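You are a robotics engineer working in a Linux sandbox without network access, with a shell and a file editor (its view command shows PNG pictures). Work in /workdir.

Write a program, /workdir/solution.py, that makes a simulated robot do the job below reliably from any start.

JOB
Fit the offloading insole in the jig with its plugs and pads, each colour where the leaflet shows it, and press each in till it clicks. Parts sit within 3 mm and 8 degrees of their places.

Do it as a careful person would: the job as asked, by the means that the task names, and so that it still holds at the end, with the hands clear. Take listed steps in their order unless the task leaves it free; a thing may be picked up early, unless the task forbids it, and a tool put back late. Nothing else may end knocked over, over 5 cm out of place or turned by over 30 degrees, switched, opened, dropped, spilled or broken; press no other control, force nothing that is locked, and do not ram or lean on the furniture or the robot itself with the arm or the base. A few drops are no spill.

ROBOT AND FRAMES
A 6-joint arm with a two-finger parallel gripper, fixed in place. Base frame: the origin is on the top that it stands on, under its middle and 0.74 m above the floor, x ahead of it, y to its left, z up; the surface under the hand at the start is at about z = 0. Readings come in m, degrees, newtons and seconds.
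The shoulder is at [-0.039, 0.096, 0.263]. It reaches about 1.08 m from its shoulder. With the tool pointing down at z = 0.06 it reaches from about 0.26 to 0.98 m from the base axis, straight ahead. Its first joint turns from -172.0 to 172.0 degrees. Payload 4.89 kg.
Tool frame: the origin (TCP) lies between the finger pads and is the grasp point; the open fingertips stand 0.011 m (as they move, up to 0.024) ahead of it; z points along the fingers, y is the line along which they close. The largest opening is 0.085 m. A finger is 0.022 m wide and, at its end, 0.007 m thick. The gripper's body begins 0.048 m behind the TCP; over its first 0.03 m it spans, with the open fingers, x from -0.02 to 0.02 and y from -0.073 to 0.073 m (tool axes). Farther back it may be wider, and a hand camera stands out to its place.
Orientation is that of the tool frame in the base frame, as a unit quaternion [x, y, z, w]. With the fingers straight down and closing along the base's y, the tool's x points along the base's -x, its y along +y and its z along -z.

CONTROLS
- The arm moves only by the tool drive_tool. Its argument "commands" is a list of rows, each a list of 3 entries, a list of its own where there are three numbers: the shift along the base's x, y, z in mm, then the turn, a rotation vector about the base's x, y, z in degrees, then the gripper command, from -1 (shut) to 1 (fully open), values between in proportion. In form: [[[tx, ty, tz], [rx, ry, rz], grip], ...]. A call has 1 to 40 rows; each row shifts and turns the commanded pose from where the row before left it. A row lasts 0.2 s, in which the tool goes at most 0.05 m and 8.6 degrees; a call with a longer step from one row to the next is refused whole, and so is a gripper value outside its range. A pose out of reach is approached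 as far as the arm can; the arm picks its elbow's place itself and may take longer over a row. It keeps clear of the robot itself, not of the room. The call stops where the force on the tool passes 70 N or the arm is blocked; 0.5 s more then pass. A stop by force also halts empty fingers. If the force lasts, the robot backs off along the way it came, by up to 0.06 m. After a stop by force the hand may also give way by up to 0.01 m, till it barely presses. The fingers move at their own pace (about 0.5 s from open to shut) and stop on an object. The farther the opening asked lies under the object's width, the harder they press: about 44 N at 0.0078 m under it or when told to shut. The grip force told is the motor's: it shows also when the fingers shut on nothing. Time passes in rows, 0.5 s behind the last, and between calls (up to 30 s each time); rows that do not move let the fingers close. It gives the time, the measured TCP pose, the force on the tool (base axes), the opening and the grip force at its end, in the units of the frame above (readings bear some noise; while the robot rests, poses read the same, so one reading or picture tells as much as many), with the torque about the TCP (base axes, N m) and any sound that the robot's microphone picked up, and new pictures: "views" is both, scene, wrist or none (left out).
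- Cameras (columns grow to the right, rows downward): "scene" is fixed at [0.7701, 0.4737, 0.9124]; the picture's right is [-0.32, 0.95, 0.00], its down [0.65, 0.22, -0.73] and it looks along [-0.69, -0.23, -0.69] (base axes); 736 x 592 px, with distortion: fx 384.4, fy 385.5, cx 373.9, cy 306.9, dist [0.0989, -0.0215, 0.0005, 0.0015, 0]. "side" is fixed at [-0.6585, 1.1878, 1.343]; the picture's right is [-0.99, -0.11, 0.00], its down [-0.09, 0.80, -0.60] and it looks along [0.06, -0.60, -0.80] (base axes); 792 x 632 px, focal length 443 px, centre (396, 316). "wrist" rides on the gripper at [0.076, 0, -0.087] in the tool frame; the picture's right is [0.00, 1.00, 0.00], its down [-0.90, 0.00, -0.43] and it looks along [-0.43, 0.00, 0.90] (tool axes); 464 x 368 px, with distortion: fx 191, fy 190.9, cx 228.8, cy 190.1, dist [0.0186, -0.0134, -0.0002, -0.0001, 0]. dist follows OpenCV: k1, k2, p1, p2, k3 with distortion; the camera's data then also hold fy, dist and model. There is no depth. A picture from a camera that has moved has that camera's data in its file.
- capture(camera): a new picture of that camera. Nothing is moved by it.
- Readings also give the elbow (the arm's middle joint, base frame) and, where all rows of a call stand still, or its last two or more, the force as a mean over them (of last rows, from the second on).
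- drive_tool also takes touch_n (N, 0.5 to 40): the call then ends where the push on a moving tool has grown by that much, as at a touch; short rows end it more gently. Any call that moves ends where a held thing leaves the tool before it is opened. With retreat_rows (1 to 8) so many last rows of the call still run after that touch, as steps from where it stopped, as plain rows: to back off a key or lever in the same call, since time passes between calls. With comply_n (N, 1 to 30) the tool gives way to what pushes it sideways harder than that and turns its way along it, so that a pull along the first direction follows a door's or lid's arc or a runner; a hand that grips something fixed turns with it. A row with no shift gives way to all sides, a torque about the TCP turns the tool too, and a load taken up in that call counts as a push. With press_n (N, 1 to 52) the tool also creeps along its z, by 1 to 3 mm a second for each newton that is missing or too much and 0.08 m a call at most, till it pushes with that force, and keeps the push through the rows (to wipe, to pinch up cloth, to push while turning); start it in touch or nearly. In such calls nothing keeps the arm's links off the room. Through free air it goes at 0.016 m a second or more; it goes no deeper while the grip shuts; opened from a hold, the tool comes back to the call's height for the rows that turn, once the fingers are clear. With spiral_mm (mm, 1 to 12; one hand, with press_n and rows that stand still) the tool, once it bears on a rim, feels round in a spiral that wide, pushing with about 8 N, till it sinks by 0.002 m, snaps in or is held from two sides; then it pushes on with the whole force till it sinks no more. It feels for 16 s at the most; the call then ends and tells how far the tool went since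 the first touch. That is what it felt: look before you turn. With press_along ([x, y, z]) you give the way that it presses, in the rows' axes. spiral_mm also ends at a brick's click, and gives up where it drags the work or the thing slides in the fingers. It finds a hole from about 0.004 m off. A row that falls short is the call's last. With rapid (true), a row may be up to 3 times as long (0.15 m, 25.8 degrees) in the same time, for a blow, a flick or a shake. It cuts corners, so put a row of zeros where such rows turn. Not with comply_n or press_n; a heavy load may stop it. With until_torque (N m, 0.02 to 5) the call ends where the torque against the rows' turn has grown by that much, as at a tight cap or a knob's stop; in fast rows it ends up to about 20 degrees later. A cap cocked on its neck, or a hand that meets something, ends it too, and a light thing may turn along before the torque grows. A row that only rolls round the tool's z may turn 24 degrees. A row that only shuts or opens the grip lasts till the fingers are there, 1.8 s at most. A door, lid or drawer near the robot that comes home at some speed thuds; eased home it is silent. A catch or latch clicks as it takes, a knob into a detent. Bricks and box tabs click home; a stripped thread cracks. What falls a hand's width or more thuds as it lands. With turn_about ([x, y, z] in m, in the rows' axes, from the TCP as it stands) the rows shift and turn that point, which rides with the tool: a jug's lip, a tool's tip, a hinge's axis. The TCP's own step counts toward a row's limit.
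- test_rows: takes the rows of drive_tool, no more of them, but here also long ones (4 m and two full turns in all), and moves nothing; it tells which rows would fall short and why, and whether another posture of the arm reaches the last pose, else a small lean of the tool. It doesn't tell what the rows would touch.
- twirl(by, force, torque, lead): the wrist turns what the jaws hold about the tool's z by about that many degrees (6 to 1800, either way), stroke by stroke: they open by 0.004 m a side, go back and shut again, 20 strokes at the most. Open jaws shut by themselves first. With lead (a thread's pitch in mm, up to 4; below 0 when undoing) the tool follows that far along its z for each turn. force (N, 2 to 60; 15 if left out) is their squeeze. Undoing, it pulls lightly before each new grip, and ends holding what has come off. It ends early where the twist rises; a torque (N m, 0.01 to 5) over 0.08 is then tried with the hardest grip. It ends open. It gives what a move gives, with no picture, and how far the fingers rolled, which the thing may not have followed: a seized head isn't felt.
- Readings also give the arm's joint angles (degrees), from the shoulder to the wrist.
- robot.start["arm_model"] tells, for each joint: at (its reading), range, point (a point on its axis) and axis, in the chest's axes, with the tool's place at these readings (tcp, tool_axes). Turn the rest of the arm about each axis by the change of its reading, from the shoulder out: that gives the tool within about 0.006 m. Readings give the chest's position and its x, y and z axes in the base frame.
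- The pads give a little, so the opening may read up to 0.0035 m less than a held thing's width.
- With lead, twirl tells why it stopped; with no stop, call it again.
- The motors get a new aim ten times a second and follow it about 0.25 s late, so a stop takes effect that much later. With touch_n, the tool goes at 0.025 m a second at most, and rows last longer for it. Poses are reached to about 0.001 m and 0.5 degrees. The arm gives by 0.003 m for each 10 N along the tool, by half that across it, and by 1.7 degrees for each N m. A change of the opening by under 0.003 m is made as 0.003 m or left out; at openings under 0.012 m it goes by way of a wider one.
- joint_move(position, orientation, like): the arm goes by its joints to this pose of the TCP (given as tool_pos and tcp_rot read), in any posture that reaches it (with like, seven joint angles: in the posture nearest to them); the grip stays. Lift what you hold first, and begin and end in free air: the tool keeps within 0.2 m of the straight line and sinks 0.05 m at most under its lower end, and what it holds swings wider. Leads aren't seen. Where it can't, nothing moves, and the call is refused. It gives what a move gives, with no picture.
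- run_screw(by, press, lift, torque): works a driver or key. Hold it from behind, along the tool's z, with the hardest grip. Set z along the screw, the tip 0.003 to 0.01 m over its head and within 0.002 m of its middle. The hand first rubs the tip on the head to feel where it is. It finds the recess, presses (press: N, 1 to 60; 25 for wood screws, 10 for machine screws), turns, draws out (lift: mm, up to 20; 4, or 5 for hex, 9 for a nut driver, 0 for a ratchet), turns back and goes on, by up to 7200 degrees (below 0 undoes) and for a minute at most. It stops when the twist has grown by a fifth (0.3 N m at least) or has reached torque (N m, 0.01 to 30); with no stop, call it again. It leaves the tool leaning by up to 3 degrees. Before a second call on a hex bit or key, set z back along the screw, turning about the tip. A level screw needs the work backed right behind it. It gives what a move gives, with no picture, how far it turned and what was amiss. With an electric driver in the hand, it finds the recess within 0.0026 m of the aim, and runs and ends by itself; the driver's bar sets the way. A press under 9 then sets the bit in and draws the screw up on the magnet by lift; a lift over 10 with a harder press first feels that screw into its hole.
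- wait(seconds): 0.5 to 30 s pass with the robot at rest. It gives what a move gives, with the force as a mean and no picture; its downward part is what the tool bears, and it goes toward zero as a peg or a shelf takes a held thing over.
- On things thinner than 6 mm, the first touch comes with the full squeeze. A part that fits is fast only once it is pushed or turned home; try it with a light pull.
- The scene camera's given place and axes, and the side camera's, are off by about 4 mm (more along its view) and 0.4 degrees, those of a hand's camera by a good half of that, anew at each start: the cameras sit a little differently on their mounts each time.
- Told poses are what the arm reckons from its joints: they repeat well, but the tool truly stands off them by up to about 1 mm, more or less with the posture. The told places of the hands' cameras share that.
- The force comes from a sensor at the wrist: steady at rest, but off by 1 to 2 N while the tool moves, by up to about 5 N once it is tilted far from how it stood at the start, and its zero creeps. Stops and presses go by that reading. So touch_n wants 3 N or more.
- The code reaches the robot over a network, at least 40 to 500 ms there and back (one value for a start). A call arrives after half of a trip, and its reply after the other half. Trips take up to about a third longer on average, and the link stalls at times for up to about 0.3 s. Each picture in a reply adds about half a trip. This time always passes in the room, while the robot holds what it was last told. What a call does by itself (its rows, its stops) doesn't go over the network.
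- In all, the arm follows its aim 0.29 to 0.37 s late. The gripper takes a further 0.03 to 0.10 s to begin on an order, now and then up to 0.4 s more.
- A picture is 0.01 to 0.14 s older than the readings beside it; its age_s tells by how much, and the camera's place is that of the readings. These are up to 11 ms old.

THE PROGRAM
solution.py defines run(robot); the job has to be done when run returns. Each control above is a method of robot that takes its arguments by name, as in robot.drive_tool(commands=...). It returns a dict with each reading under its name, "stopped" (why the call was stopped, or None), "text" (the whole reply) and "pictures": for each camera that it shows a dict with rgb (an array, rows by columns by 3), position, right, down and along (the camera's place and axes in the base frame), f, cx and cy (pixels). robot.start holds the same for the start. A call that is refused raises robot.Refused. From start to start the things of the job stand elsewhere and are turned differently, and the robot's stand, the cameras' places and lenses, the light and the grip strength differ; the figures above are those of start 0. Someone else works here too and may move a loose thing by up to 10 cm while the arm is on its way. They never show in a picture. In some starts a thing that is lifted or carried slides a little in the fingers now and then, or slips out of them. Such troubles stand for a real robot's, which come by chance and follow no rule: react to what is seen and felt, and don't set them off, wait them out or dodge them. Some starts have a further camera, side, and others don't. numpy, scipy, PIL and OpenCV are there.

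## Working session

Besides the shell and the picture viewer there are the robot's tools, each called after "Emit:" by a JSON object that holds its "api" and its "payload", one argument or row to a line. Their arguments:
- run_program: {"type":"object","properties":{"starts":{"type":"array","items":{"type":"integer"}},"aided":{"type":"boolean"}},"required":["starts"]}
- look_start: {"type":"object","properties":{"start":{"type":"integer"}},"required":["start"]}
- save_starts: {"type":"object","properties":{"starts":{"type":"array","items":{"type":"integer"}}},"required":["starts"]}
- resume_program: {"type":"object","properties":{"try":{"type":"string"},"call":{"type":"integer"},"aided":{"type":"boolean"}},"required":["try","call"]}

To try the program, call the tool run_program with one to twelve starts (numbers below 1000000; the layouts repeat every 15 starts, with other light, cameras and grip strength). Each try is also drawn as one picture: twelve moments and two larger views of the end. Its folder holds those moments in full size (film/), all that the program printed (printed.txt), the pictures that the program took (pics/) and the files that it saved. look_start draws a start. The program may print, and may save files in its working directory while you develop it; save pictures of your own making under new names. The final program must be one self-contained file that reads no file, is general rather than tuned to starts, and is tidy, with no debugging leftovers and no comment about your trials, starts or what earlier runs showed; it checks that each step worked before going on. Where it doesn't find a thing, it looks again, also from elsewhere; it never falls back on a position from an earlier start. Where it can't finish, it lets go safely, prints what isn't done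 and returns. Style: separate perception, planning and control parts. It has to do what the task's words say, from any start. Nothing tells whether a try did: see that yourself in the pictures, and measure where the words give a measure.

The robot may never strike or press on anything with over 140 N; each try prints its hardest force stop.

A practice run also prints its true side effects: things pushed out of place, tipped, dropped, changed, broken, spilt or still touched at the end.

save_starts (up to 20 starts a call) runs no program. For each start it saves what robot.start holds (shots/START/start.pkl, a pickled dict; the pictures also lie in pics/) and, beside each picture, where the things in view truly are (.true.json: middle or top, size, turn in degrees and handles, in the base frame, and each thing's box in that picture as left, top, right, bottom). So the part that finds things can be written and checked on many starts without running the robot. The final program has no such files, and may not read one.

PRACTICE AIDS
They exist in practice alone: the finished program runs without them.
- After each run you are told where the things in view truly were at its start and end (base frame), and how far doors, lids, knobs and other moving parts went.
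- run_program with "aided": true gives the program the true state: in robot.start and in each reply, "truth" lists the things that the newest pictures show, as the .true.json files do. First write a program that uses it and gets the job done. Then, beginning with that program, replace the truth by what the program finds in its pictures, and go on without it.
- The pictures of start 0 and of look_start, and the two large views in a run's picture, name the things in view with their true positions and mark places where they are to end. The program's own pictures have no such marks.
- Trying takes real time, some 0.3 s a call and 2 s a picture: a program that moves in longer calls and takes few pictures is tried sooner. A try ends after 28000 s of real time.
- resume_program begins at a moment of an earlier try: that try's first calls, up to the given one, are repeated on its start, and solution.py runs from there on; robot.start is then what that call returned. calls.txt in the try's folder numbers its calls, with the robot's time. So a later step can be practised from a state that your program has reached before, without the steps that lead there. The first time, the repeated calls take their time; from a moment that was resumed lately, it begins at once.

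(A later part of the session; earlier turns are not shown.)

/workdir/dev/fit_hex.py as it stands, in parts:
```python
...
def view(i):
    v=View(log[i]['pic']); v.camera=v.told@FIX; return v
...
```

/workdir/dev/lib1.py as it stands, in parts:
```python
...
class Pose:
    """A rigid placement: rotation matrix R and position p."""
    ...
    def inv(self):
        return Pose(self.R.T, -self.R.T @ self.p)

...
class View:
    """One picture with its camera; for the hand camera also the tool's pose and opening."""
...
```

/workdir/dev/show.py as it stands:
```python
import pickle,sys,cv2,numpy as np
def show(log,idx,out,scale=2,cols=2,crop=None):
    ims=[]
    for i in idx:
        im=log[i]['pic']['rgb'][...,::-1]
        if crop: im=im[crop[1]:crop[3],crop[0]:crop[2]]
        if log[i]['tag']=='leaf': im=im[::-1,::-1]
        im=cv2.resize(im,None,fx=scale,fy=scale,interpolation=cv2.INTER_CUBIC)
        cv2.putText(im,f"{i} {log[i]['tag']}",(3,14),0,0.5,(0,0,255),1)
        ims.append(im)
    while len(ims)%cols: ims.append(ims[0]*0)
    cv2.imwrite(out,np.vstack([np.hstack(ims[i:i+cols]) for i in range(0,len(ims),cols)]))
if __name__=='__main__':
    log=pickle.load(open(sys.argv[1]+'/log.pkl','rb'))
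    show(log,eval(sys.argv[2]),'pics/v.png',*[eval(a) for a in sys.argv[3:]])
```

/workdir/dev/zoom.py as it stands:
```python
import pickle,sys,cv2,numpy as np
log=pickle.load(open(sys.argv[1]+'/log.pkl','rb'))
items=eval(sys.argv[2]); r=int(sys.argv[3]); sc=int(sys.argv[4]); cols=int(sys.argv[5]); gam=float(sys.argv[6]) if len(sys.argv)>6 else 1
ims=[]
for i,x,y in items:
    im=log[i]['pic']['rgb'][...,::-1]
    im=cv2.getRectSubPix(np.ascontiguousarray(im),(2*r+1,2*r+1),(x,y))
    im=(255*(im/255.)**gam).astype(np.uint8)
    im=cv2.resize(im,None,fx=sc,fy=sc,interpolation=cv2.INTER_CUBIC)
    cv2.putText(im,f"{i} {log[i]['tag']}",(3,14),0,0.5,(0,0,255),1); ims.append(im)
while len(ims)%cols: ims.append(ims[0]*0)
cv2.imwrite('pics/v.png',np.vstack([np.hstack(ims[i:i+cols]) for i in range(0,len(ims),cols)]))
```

View /workdir/pics/v.png

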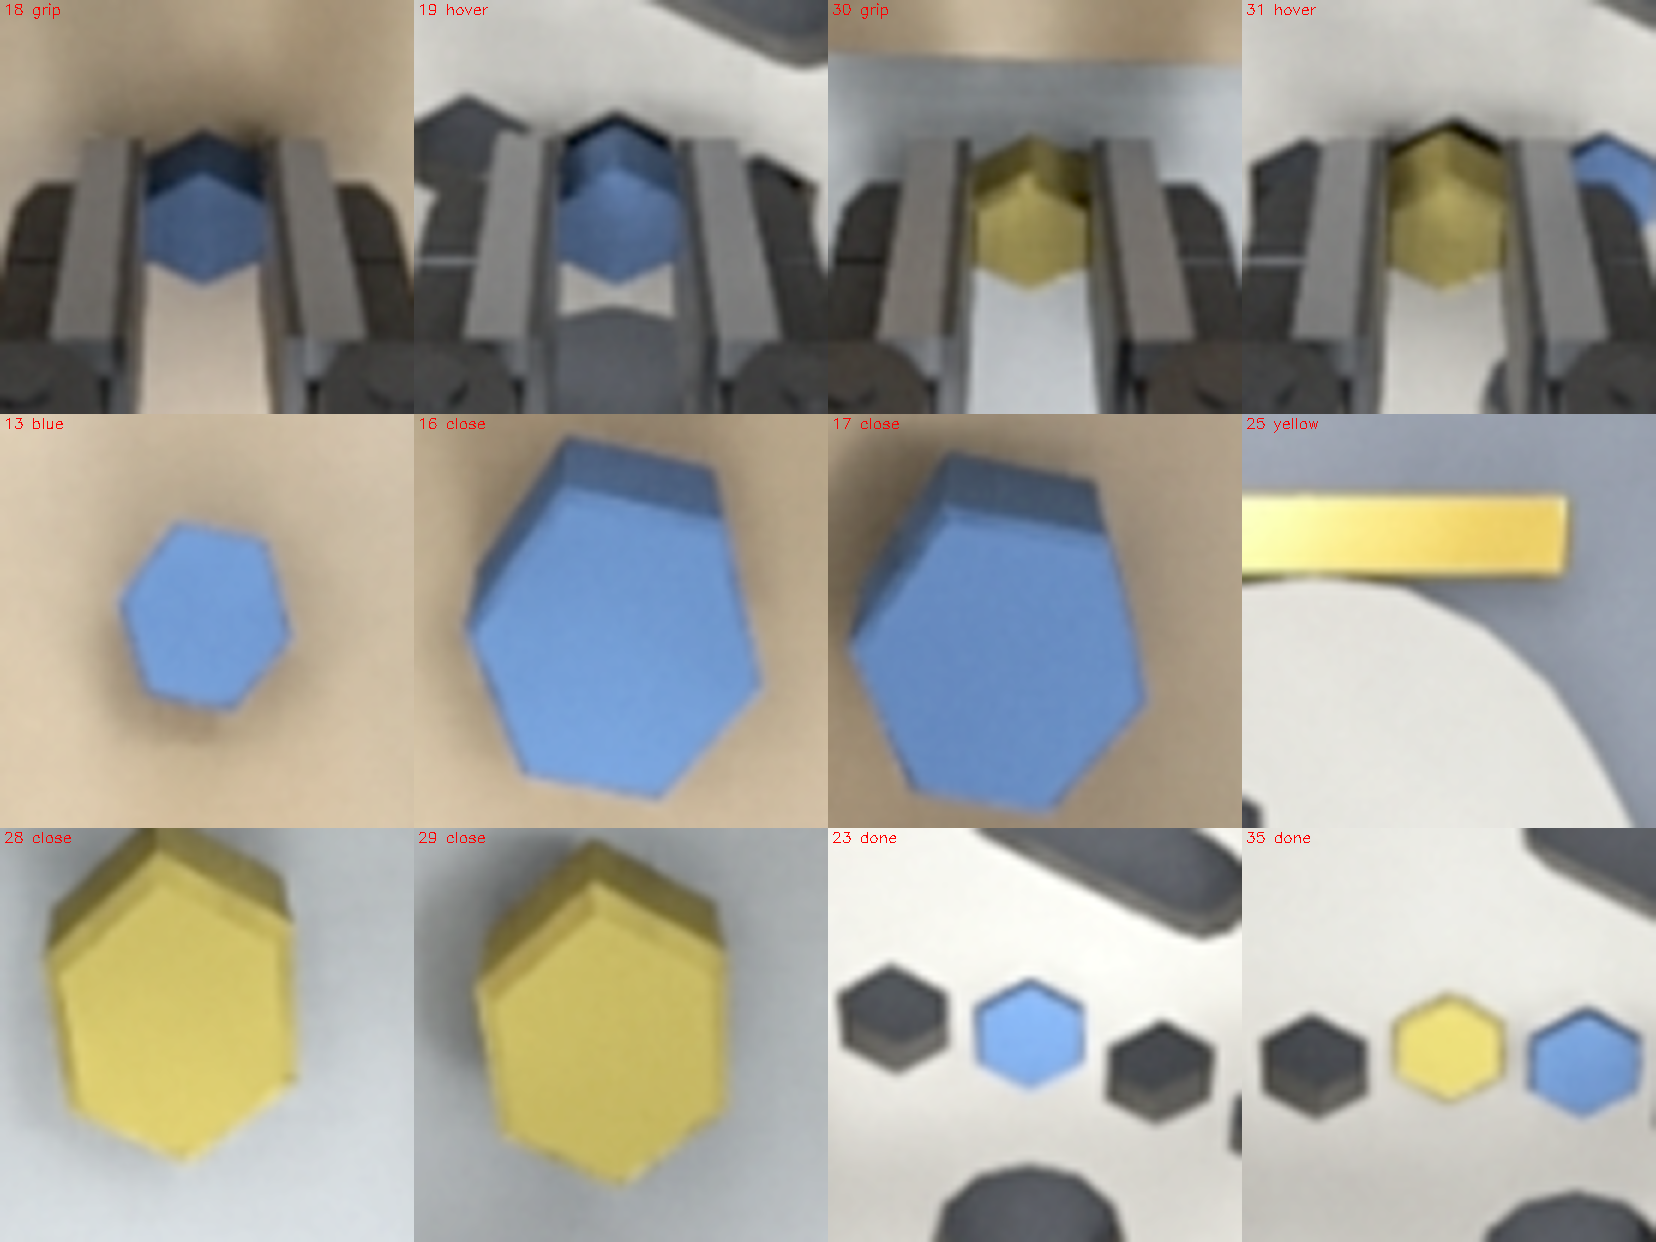

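```bash
cd /workdir && python dev/fit_hex.py
```

```text
0.28097120025616373 [ 8.1   1.76  1.17  0.47  0.45 10.5 ] [-0.    0.01  0.21  0.01  0.15  0.14] [ 0.02 -0.    0.21  0.   -0.04 -0.42]
0.28097119998018694 [ 8.1   1.07  1.17  1.47  0.45 10.5 ] [-0.    0.01  0.21  0.01  0.15  0.14] [ 0.02 -0.    0.21  0.   -0.04 -0.42]
```

View /workdir/pics/v.png

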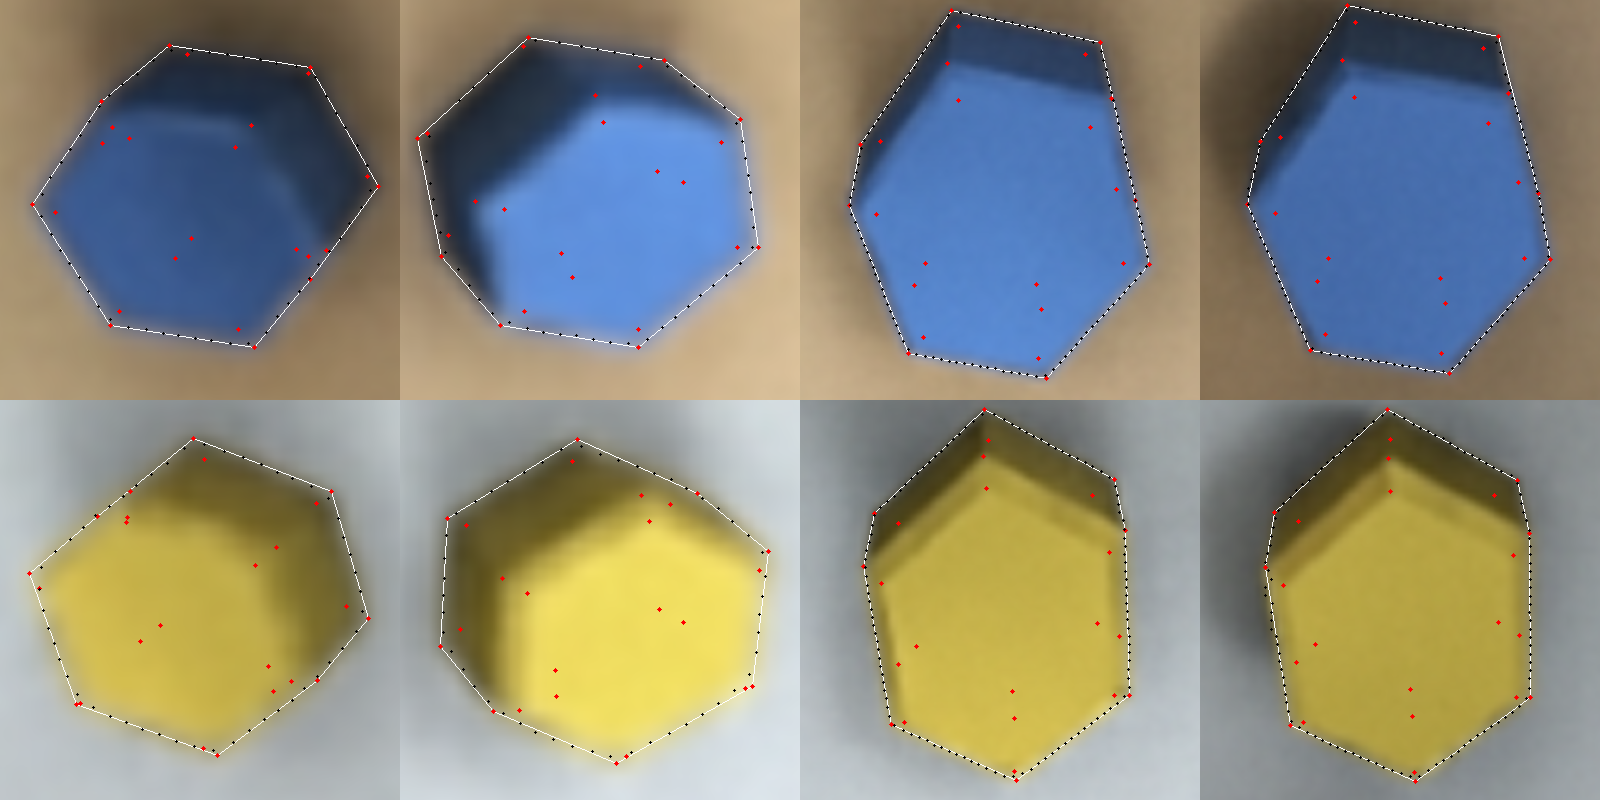

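```bash
cd /workdir
python dev/show.py runs/003_start0 "[0,1,2,3,4,5]" 1.7 2
```

```text
(no output)
```

View /workdir/pics/v.png

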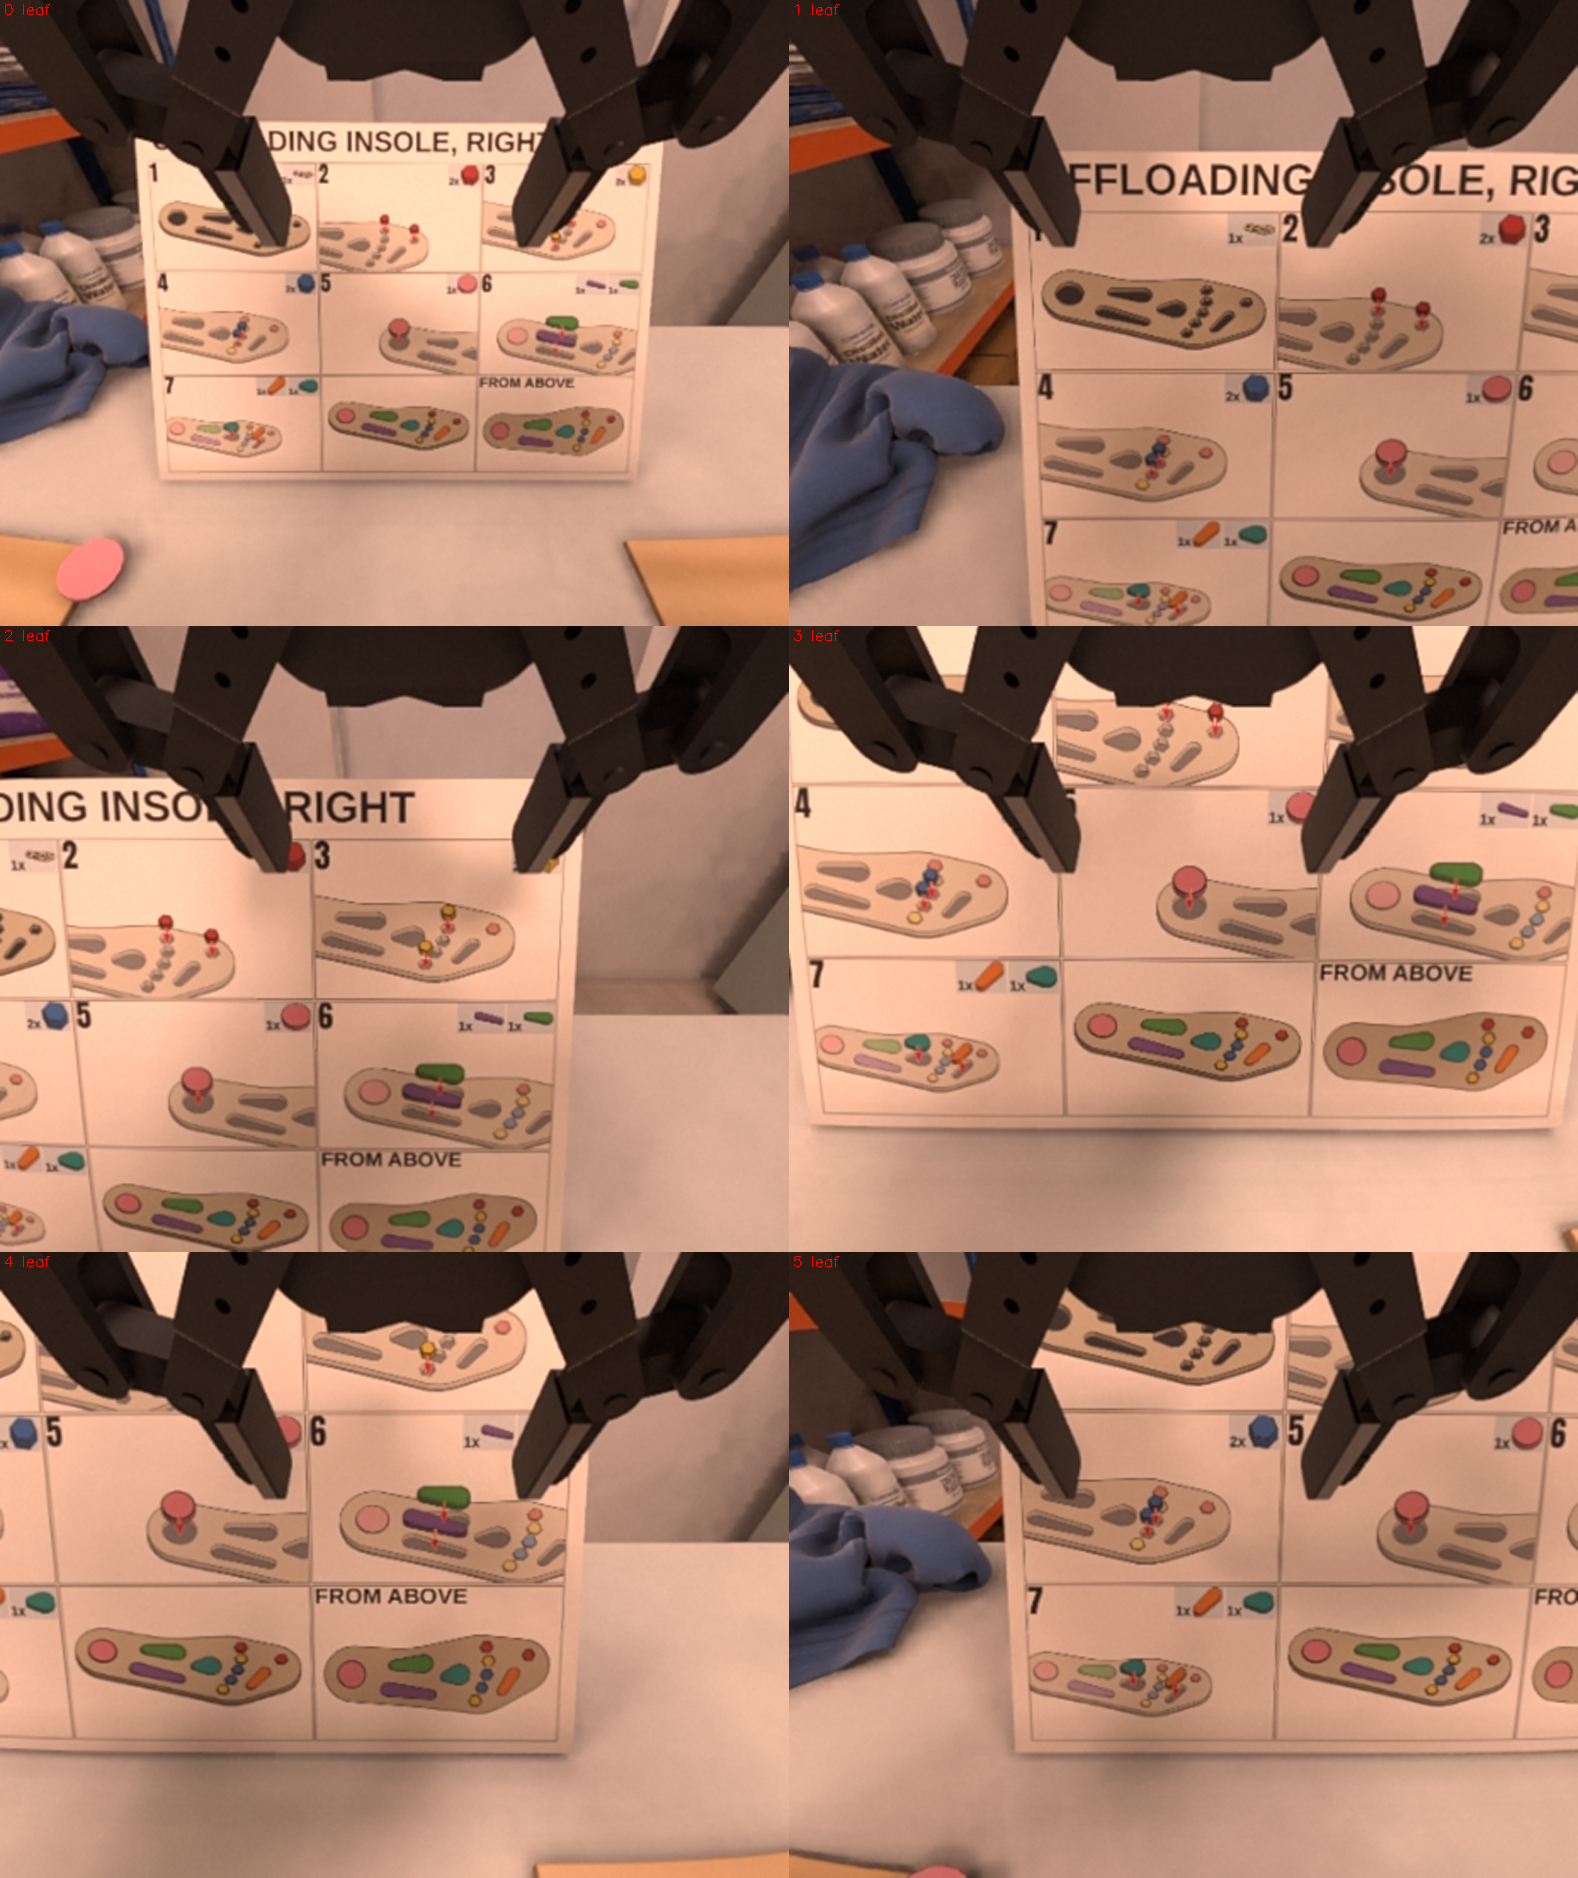

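```bash
cd /workdir && cat > dev/vary.py <<'E'
from lib1 import *
import pickle,glob,json
np.set_printoptions(precision=3,suppress=True,linewidth=220)
for s in sorted(int(p.split('/')[1]) for p in glob.glob('shots/*/start.pkl')):
    d=pickle.load(open(f'shots/{s}/start.pkl','rb')); v=View(d['pictures']['wrist'])
    T=Pose(Rotation.from_quat(d['tcp_rot']).as_matrix(),d['tool_pos']); M=T.inv()@v.told
    tr={}
    for f in glob.glob(f'shots/{s}/**/*.true.json',recursive=True):
        j=json.load(open(f)); j=j if isinstance(j,list) else j.get('things',j)
        for t in j: tr[t['name']]=t
    ins=[t for n,t in tr.items() if 'insole' in n and 'board' not in n]
    print(s,M.p*1000,M.R[:,2],v.focal,v.size,T.p,np.round(d['joint angles']),np.round(d['chest position'],3),[(t['name'],t.get('foot_top_z')) for t in ins][:3],list(d['pictures']))
print(d.keys()); print(d['arm_model'])
print(sorted(tr))
E
python dev/vary.py
```

```text
0 [ 75.8  -0.4 -85.7] [-0.43  -0.     0.903] [191.  190.9] [464 368] [0.256 0.394 0.305] [ 46.  -6.   0. 117. 111.  90.  46.] [0.    0.    0.263] [('offloading insole', [0.011, 0.023]), ('insole jig', [0.0, 0.019]), ('insole leaflet', [0.0, 0.265])] ['scene', 'wrist', 'side']
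1 [ 75.9    -0.529 -85.701] [-0.429 -0.     0.903] [191.  190.9] [464 368] [0.543 0.337 0.343] [ 22.  13.   0.  91. 104.  90.  22.] [ 0.    -0.     0.263] [('insole leaflet', [0.0, 0.265])] ['scene', 'wrist', 'side']
2 [ 76.07   -0.651 -85.647] [-0.43  -0.001  0.903] [191.  190.9] [464 368] [-0.132  0.585  0.32 ] [ 96.  17.   0.  89. 106.  90.  96.] [0.    0.    0.263] [] ['scene', 'wrist', 'side']
3 [ 75.9    -0.672 -85.799] [-0.43   0.001  0.903] [191.  190.9] [464 368] [ 0.004 -0.48   0.263] [-113.    2.    0.  116.  118.   90. -113.] [0.    0.    0.263] [('insole leaflet', [0.0, 0.265]), ('offloading insole', [0.011, 0.023]), ('insole jig', [0.0, 0.019])] ['scene', 'wrist', 'side']
4 [ 75.901  -0.448 -85.4  ] [-0.429 -0.002  0.903] [191.  190.9] [464 368] [ 0.339 -0.327  0.357] [-68. -10.   0. 112. 102.  90. -68.] [0.    0.    0.263] [('insole leaflet', [0.0, 0.265]), ('offloading insole', [0.011, 0.023]), ('insole jig', [0.0, 0.019])] ['scene', 'wrist', 'side']
5 [ 75.631  -0.619 -85.35 ] [-0.428  0.001  0.904] [191.  190.9] [464 368] [0.434 0.331 0.358] [ 26.   0.   0. 103. 103.  90.  26.] [ 0.    -0.     0.263] [('insole leaflet', [0.0, 0.265])] ['scene', 'wrist', 'side']
6 [ 75.7  -0.8 -85.8] [-0.43  -0.001  0.903] [191.  190.9] [464 368] [ 0.24  -0.513  0.308] [-85.   8.   0. 102. 110.  90. -85.] [0.    0.    0.263] [('insole leaflet', [0.0, 0.265])] ['scene', 'wrist', 'side']
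7 [ 75.8  -1.1 -85.7] [-0.43   0.001  0.903] [191.  190.9] [464 368] [ 0.343 -0.345  0.31 ] [-68.  -6.   0. 116. 110.  90. -68.] [-0.     0.     0.263] [('insole leaflet', [0.0, 0.265]), ('offloading insole', [0.011, 0.023]), ('insole jig', [0.0, 0.019])] ['scene', 'wrist', 'side']
8 [ 75.8  -0.7 -85.6] [-0.431 -0.001  0.902] [191.  190.9] [464 368] [ 0.524 -0.198  0.256] [-38.   6.   0. 113. 119.  90. -39.] [0.    0.    0.263] [('insole leaflet', [0.0, 0.265]), ('offloading insole', [0.011, 0.023]), ('insole jig', [0.0, 0.019])] ['scene', 'wrist', 'side']
9 [ 75.674  -0.255 -85.551] [-0.43  -0.002  0.903] [191.  190.9] [464 368] [0.445 0.18  0.309] [  7.  -9.   0. 119. 110.  90.   6.] [0.    0.    0.263] [] ['scene', 'wrist', 'side']
10 [ 75.8    -0.771 -85.399] [-0.43   0.     0.903] [191.  190.9] [464 368] [0.245 0.516 0.249] [ 56.  12.   0. 107. 119.  90.  56.] [ 0.    -0.     0.263] [('offloading insole', [0.011, 0.023]), ('insole jig', [0.0, 0.019])] ['scene', 'wrist', 'side']
11 [ 75.9  -0.7 -85.1] [-0.431  0.001  0.902] [191.  190.9] [464 368] [ 0.335 -0.486  0.298] [-74.  10.   0. 101. 111.  90. -74.] [-0.    -0.     0.263] [('offloading insole', [0.011, 0.023]), ('insole jig', [0.0, 0.019]), ('insole leaflet', [0.0, 0.265])] ['scene', 'wrist', 'side']
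12 [ 75.77   -0.551 -85.549] [-0.432  0.     0.902] [191.  190.9] [464 368] [0.335 0.461 0.353] [ 45.   5.   0.  98. 103.  90.  45.] [-0.     0.     0.263] [('insole leaflet', [0.0, 0.265]), ('offloading insole', [0.011, 0.023]), ('insole jig', [0.0, 0.019])] ['scene', 'wrist', 'side']
13 [ 75.501  -0.549 -85.7  ] [-0.43   0.     0.903] [191.  190.9] [464 368] [ 0.586 -0.264  0.302] [-40.  14.   0.  95. 110.  90. -40.] [0.    0.    0.263] [('insole leaflet', [0.0, 0.265])] ['scene', 'wrist', 'side']
14 [ 75.8  -0.6 -85.7] [-0.43  -0.002  0.903] [191.  190.9] [464 368] [0.464 0.311 0.285] [ 22.   5.   0. 109. 114.  90.  22.] [-0.     0.     0.263] [('offloading insole', [0.011, 0.023]), ('insole jig', [0.0, 0.019])] ['scene', 'wrist', 'side']
15 [ 75.9  -0.6 -85.5] [-0.428 -0.001  0.904] [191.  190.9] [464 368] [0.398 0.412 0.307] [ 36.   6.   0. 104. 110.  90.  36.] [-0.     0.     0.263] [('insole leaflet', [0.0, 0.265]), ('offloading insole', [0.011, 0.023]), ('insole jig', [0.0, 0.019])] ['scene', 'wrist', 'side']
19 [ 75.828  -1.    -85.852] [-0.428  0.001  0.904] [191.  190.9] [464 368] [0.539 0.024 0.292] [-14.   0.   0. 113. 113.  90. -14.] [-0.     0.     0.263] [('offloading insole', [0.011, 0.023]), ('insole jig', [0.0, 0.019])] ['scene', 'wrist', 'side']
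22 [ 75.7    -0.628 -85.801] [-0.431 -0.001  0.902] [191.  190.9] [464 368] [ 0.416 -0.406  0.289] [-63.   8.   0. 104. 113.  90. -63.] [0.    0.    0.263] [('insole leaflet', [0.0, 0.265]), ('offloading insole', [0.011, 0.023]), ('insole jig', [0.0, 0.019])] ['scene', 'wrist', 'side']
25 [ 75.7  -0.5 -85.7] [-0.431 -0.001  0.903] [191.  190.9] [464 368] [0.082 0.487 0.309] [ 71.   0.   0. 110. 110.  90.  71.] [-0.     0.     0.263] [('offloading insole', [0.011, 0.023]), ('insole jig', [0.0, 0.019])] ['scene', 'wrist', 'side']
26 [ 75.5  -0.6 -85.7] [-0.429 -0.     0.903] [191.  190.9] [464 368] [-0.125 -0.766  0.349] [-113.   42.    0.   46.   88.   90. -113.] [-0.    -0.     0.263] [('insole leaflet', [0.0, 0.265])] ['scene', 'wrist', 'side']
27 [ 75.903  -0.496 -85.5  ] [-0.429  0.     0.903] [191.  190.9] [464 368] [0.055 0.467 0.286] [ 74.  -1.   0. 116. 114.  90.  74.] [ 0.    -0.     0.263] [('offloading insole', [0.011, 0.023]), ('insole jig', [0.0, 0.019])] ['scene', 'wrist', 'side']
29 [ 75.73  -0.62 -85.85] [-0.429 -0.     0.903] [191.  190.9] [464 368] [ 0.463 -0.007  0.273] [-20. -10.   0. 125. 115.  90. -20.] [ 0.    -0.     0.263] [('insole leaflet', [0.0, 0.265]), ('offloading insole', [0.011, 0.023]), ('insole jig', [0.0, 0.019])] ['scene', 'wrist', 'side']
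30 [ 75.7  -0.5 -85.7] [-0.43  -0.     0.903] [191.  190.9] [464 368] [0.244 0.531 0.261] [ 57.  13.   0. 103. 116.  90.  57.] [-0.    -0.     0.263] [('offloading insole', [0.011, 0.023]), ('insole jig', [0.0, 0.019])] ['scene', 'wrist', 'side']
34 [ 75.7  -0.5 -85.8] [-0.43   0.001  0.903] [191.  190.9] [464 368] [ 0.34  -0.513  0.292] [-75.  14.   0.  97. 111.  90. -75.] [ 0.    -0.     0.263] [('insole leaflet', [0.0, 0.265]), ('offloading insole', [0.011, 0.023]), ('insole jig', [0.0, 0.019])] ['scene', 'wrist', 'side']
37 [ 75.802  -0.748 -85.9  ] [-0.431 -0.001  0.902] [191.  190.9] [464 368] [0.614 0.151 0.342] [  2.  11.   0.  94. 104.  90.   2.] [-0.    -0.     0.263] [] ['scene', 'wrist', 'side']
40 [ 75.729  -0.5   -85.552] [-0.43   0.001  0.903] [191.  190.9] [464 368] [0.569 0.181 0.307] [  5.   8.   0. 103. 110.  90.   5.] [ 0.    -0.     0.263] [('insole leaflet', [0.0, 0.265])] ['scene', 'wrist', 'side']
41 [ 75.899  -0.652 -85.6  ] [-0.43  -0.001  0.903] [191.  190.9] [464 368] [ 0.137 -0.619  0.33 ] [-95.  18.   0.  86. 104.  90. -95.] [ 0.    -0.     0.263] [('insole leaflet', [0.0, 0.265]), ('offloading insole', [0.011, 0.023]), ('insole jig', [0.0, 0.019])] ['scene', 'wrist', 'side']
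42 [ 75.9  -0.6 -85.7] [-0.43   0.001  0.903] [191.  190.9] [464 368] [0.136 0.521 0.299] [ 67.   6.   0. 106. 112.  90.  67.] [ 0.    -0.     0.263] [('offloading insole', [0.011, 0.023]), ('insole jig', [0.0, 0.019])] ['scene', 'wrist', 'side']
44 [ 75.6  -0.6 -85.3] [-0.429 -0.     0.903] [191.  190.9] [464 368] [0.391 0.338 0.353] [ 29.  -4.   0. 107. 104.  90.  29.] [ 0.    -0.     0.263] [('offloading insole', [0.011, 0.023]), ('insole jig', [0.0, 0.019])] ['scene', 'wrist', 'side']
45 [ 75.899  -0.452 -85.5  ] [-0.43  -0.002  0.903] [191.  190.9] [464 368] [0.197 0.546 0.347] [ 62.   9.   0.  95. 104.  90.  62.] [ 0.    -0.     0.263] [] ['scene', 'wrist', 'side']
49 [ 75.929  -0.5   -85.752] [-0.431 -0.001  0.903] [191.  190.9] [464 368] [ 0.467 -0.278  0.357] [-50.  -1.   0. 104. 103.  90. -50.] [-0.    -0.     0.263] [('offloading insole', [0.011, 0.023]), ('insole jig', [0.0, 0.019]), ('insole leaflet', [0.0, 0.265])] ['scene', 'wrist', 'side']
52 [ 75.601  -0.278 -85.601] [-0.429  0.001  0.903] [191.  190.9] [464 368] [ 0.494 -0.145  0.299] [-36.  -4.   0. 115. 112.  90. -36.] [-0.    -0.     0.263] [('offloading insole', [0.011, 0.023]), ('insole jig', [0.0, 0.019]), ('insole leaflet', [0.0, 0.265])] ['scene', 'wrist', 'side']
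55 [ 76.099  -0.752 -85.5  ] [-0.432  0.001  0.902] [191.  190.9] [464 368] [0.166 0.462 0.333] [ 61.  -3.   0. 110. 107.  90.  61.] [-0.    -0.     0.263] [('offloading insole', [0.011, 0.023]), ('insole jig', [0.0, 0.019])] ['scene', 'wrist', 'side']
56 [ 75.7  -0.6 -85.9] [-0.43  -0.002  0.903] [191.  190.9] [464 368] [ 0.015 -0.609  0.273] [-107.   18.    0.   94.  113.   90. -107.] [-0.     0.     0.263] [('insole leaflet', [0.0, 0.265]), ('offloading insole', [0.011, 0.023]), ('insole jig', [0.0, 0.019])] ['scene', 'wrist', 'side']
57 [ 75.9  -0.5 -85.9] [-0.432 -0.001  0.902] [191.  190.9] [464 368] [0.106 0.597 0.294] [ 73.  16.   0.  94. 110.  90.  73.] [0.    0.    0.263] [] ['scene', 'wrist', 'side']
dict_keys(['stopped', 'text', 'time', 'tool_pos', 'tcp_rot', 'force', 'ft_torque', 'gripper_width', 'finger_force', 'joint angles', 'elbow', 'chest position', 'chest axes', 'pictures', 'arm_model'])
{'at': [72.68, 15.83, 0.0, 94.39, 110.21, 90.03, 72.7], 'range': [[-170.0, 170.0], [-95.0, 112.0], [0.0, 0.0], [2.0, 164.0], [-66.0, 273.0], [-170.0, 170.0], [-175.0, 175.0]], 'point': [[0.06, 0.0, 0.0], [-0.0717, 0.0411, 0.0], [-0.0717, 0.0411, 0.0], [0.0878, 0.1128, 0.4089], [0.1974, 0.4639, 0.2734], [0.0761, 0.5018, 0.2734], [0.106, 0.5972, 0.1734]], 'axis': [[0.0, 0.0, 1.0], [-0.9546, 0.2978, 0.0], [0.0, 0.0, 0.0], [-0.9546, 0.2978, 0.0], [0.9546, -0.2978, 0.0], [-0.2978, -0.9546, 0.0002], [0.0005, -0.0003, -1.0]], 'slides': [False, False, False, False, False, False, False], 'tcp': [0.106, 0.5971, 0.0314], 'tool_axes': [[-1.0, 0.0004, -0.0005], [0.0004, 1.0, -0.0003], [0.0005, -0.0003, -1.0]]}
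['arch pad', 'firm plug', 'forefoot dome', 'heel plug', 'insole left board', 'medium plug', 'side wedge', 'soft plug', 'toe bar']
```

```bash
cd /workdir && ls runs/006_start14/film; tail -8 runs/006_start14/calls.txt; python - <<'E'
import cv2,glob,numpy as np
f=sorted(glob.glob('/workdir/runs/006_start14/film/*'))
ims=[cv2.imread(x) for x in f]; print([(x.split('/')[-1],i.shape) for x,i in zip(f,ims)])
cv2.imwrite('/workdir/pics/v.png',np.hstack([cv2.resize(i,(800,int(800*i.shape[0]/i.shape[1]))) for i in (ims[10],ims[11])]))
E
```

```text
00_0s.png
01_14s.png
02_26s.png
03_39s.png
04_54s.png
05_68s.png
06_74s.png
07_85s.png
08_98s.png
09_113s.png
10_128s.png
11_141s.png
97 128.0 s drive_tool
98 129.2 s drive_tool
99 130.3 s drive_tool
100 131.4 s drive_tool
101 133.2 s drive_tool
102 133.6 s capture
103 135.9 s drive_tool
104 141.0 s joint_move
[('00_0s.png', (400, 640, 3)), ('01_14s.png', (400, 640, 3)), ('02_26s.png', (400, 640, 3)), ('03_39s.png', (400, 640, 3)), ('04_54s.png', (400, 640, 3)), ('05_68s.png', (400, 640, 3)), ('06_74s.png', (400, 640, 3)), ('07_85s.png', (400, 640, 3)), ('08_98s.png', (400, 640, 3)), ('09_113s.png', (400, 640, 3)), ('10_128s.png', (400, 640, 3)), ('11_141s.png', (400, 640, 3))]
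```

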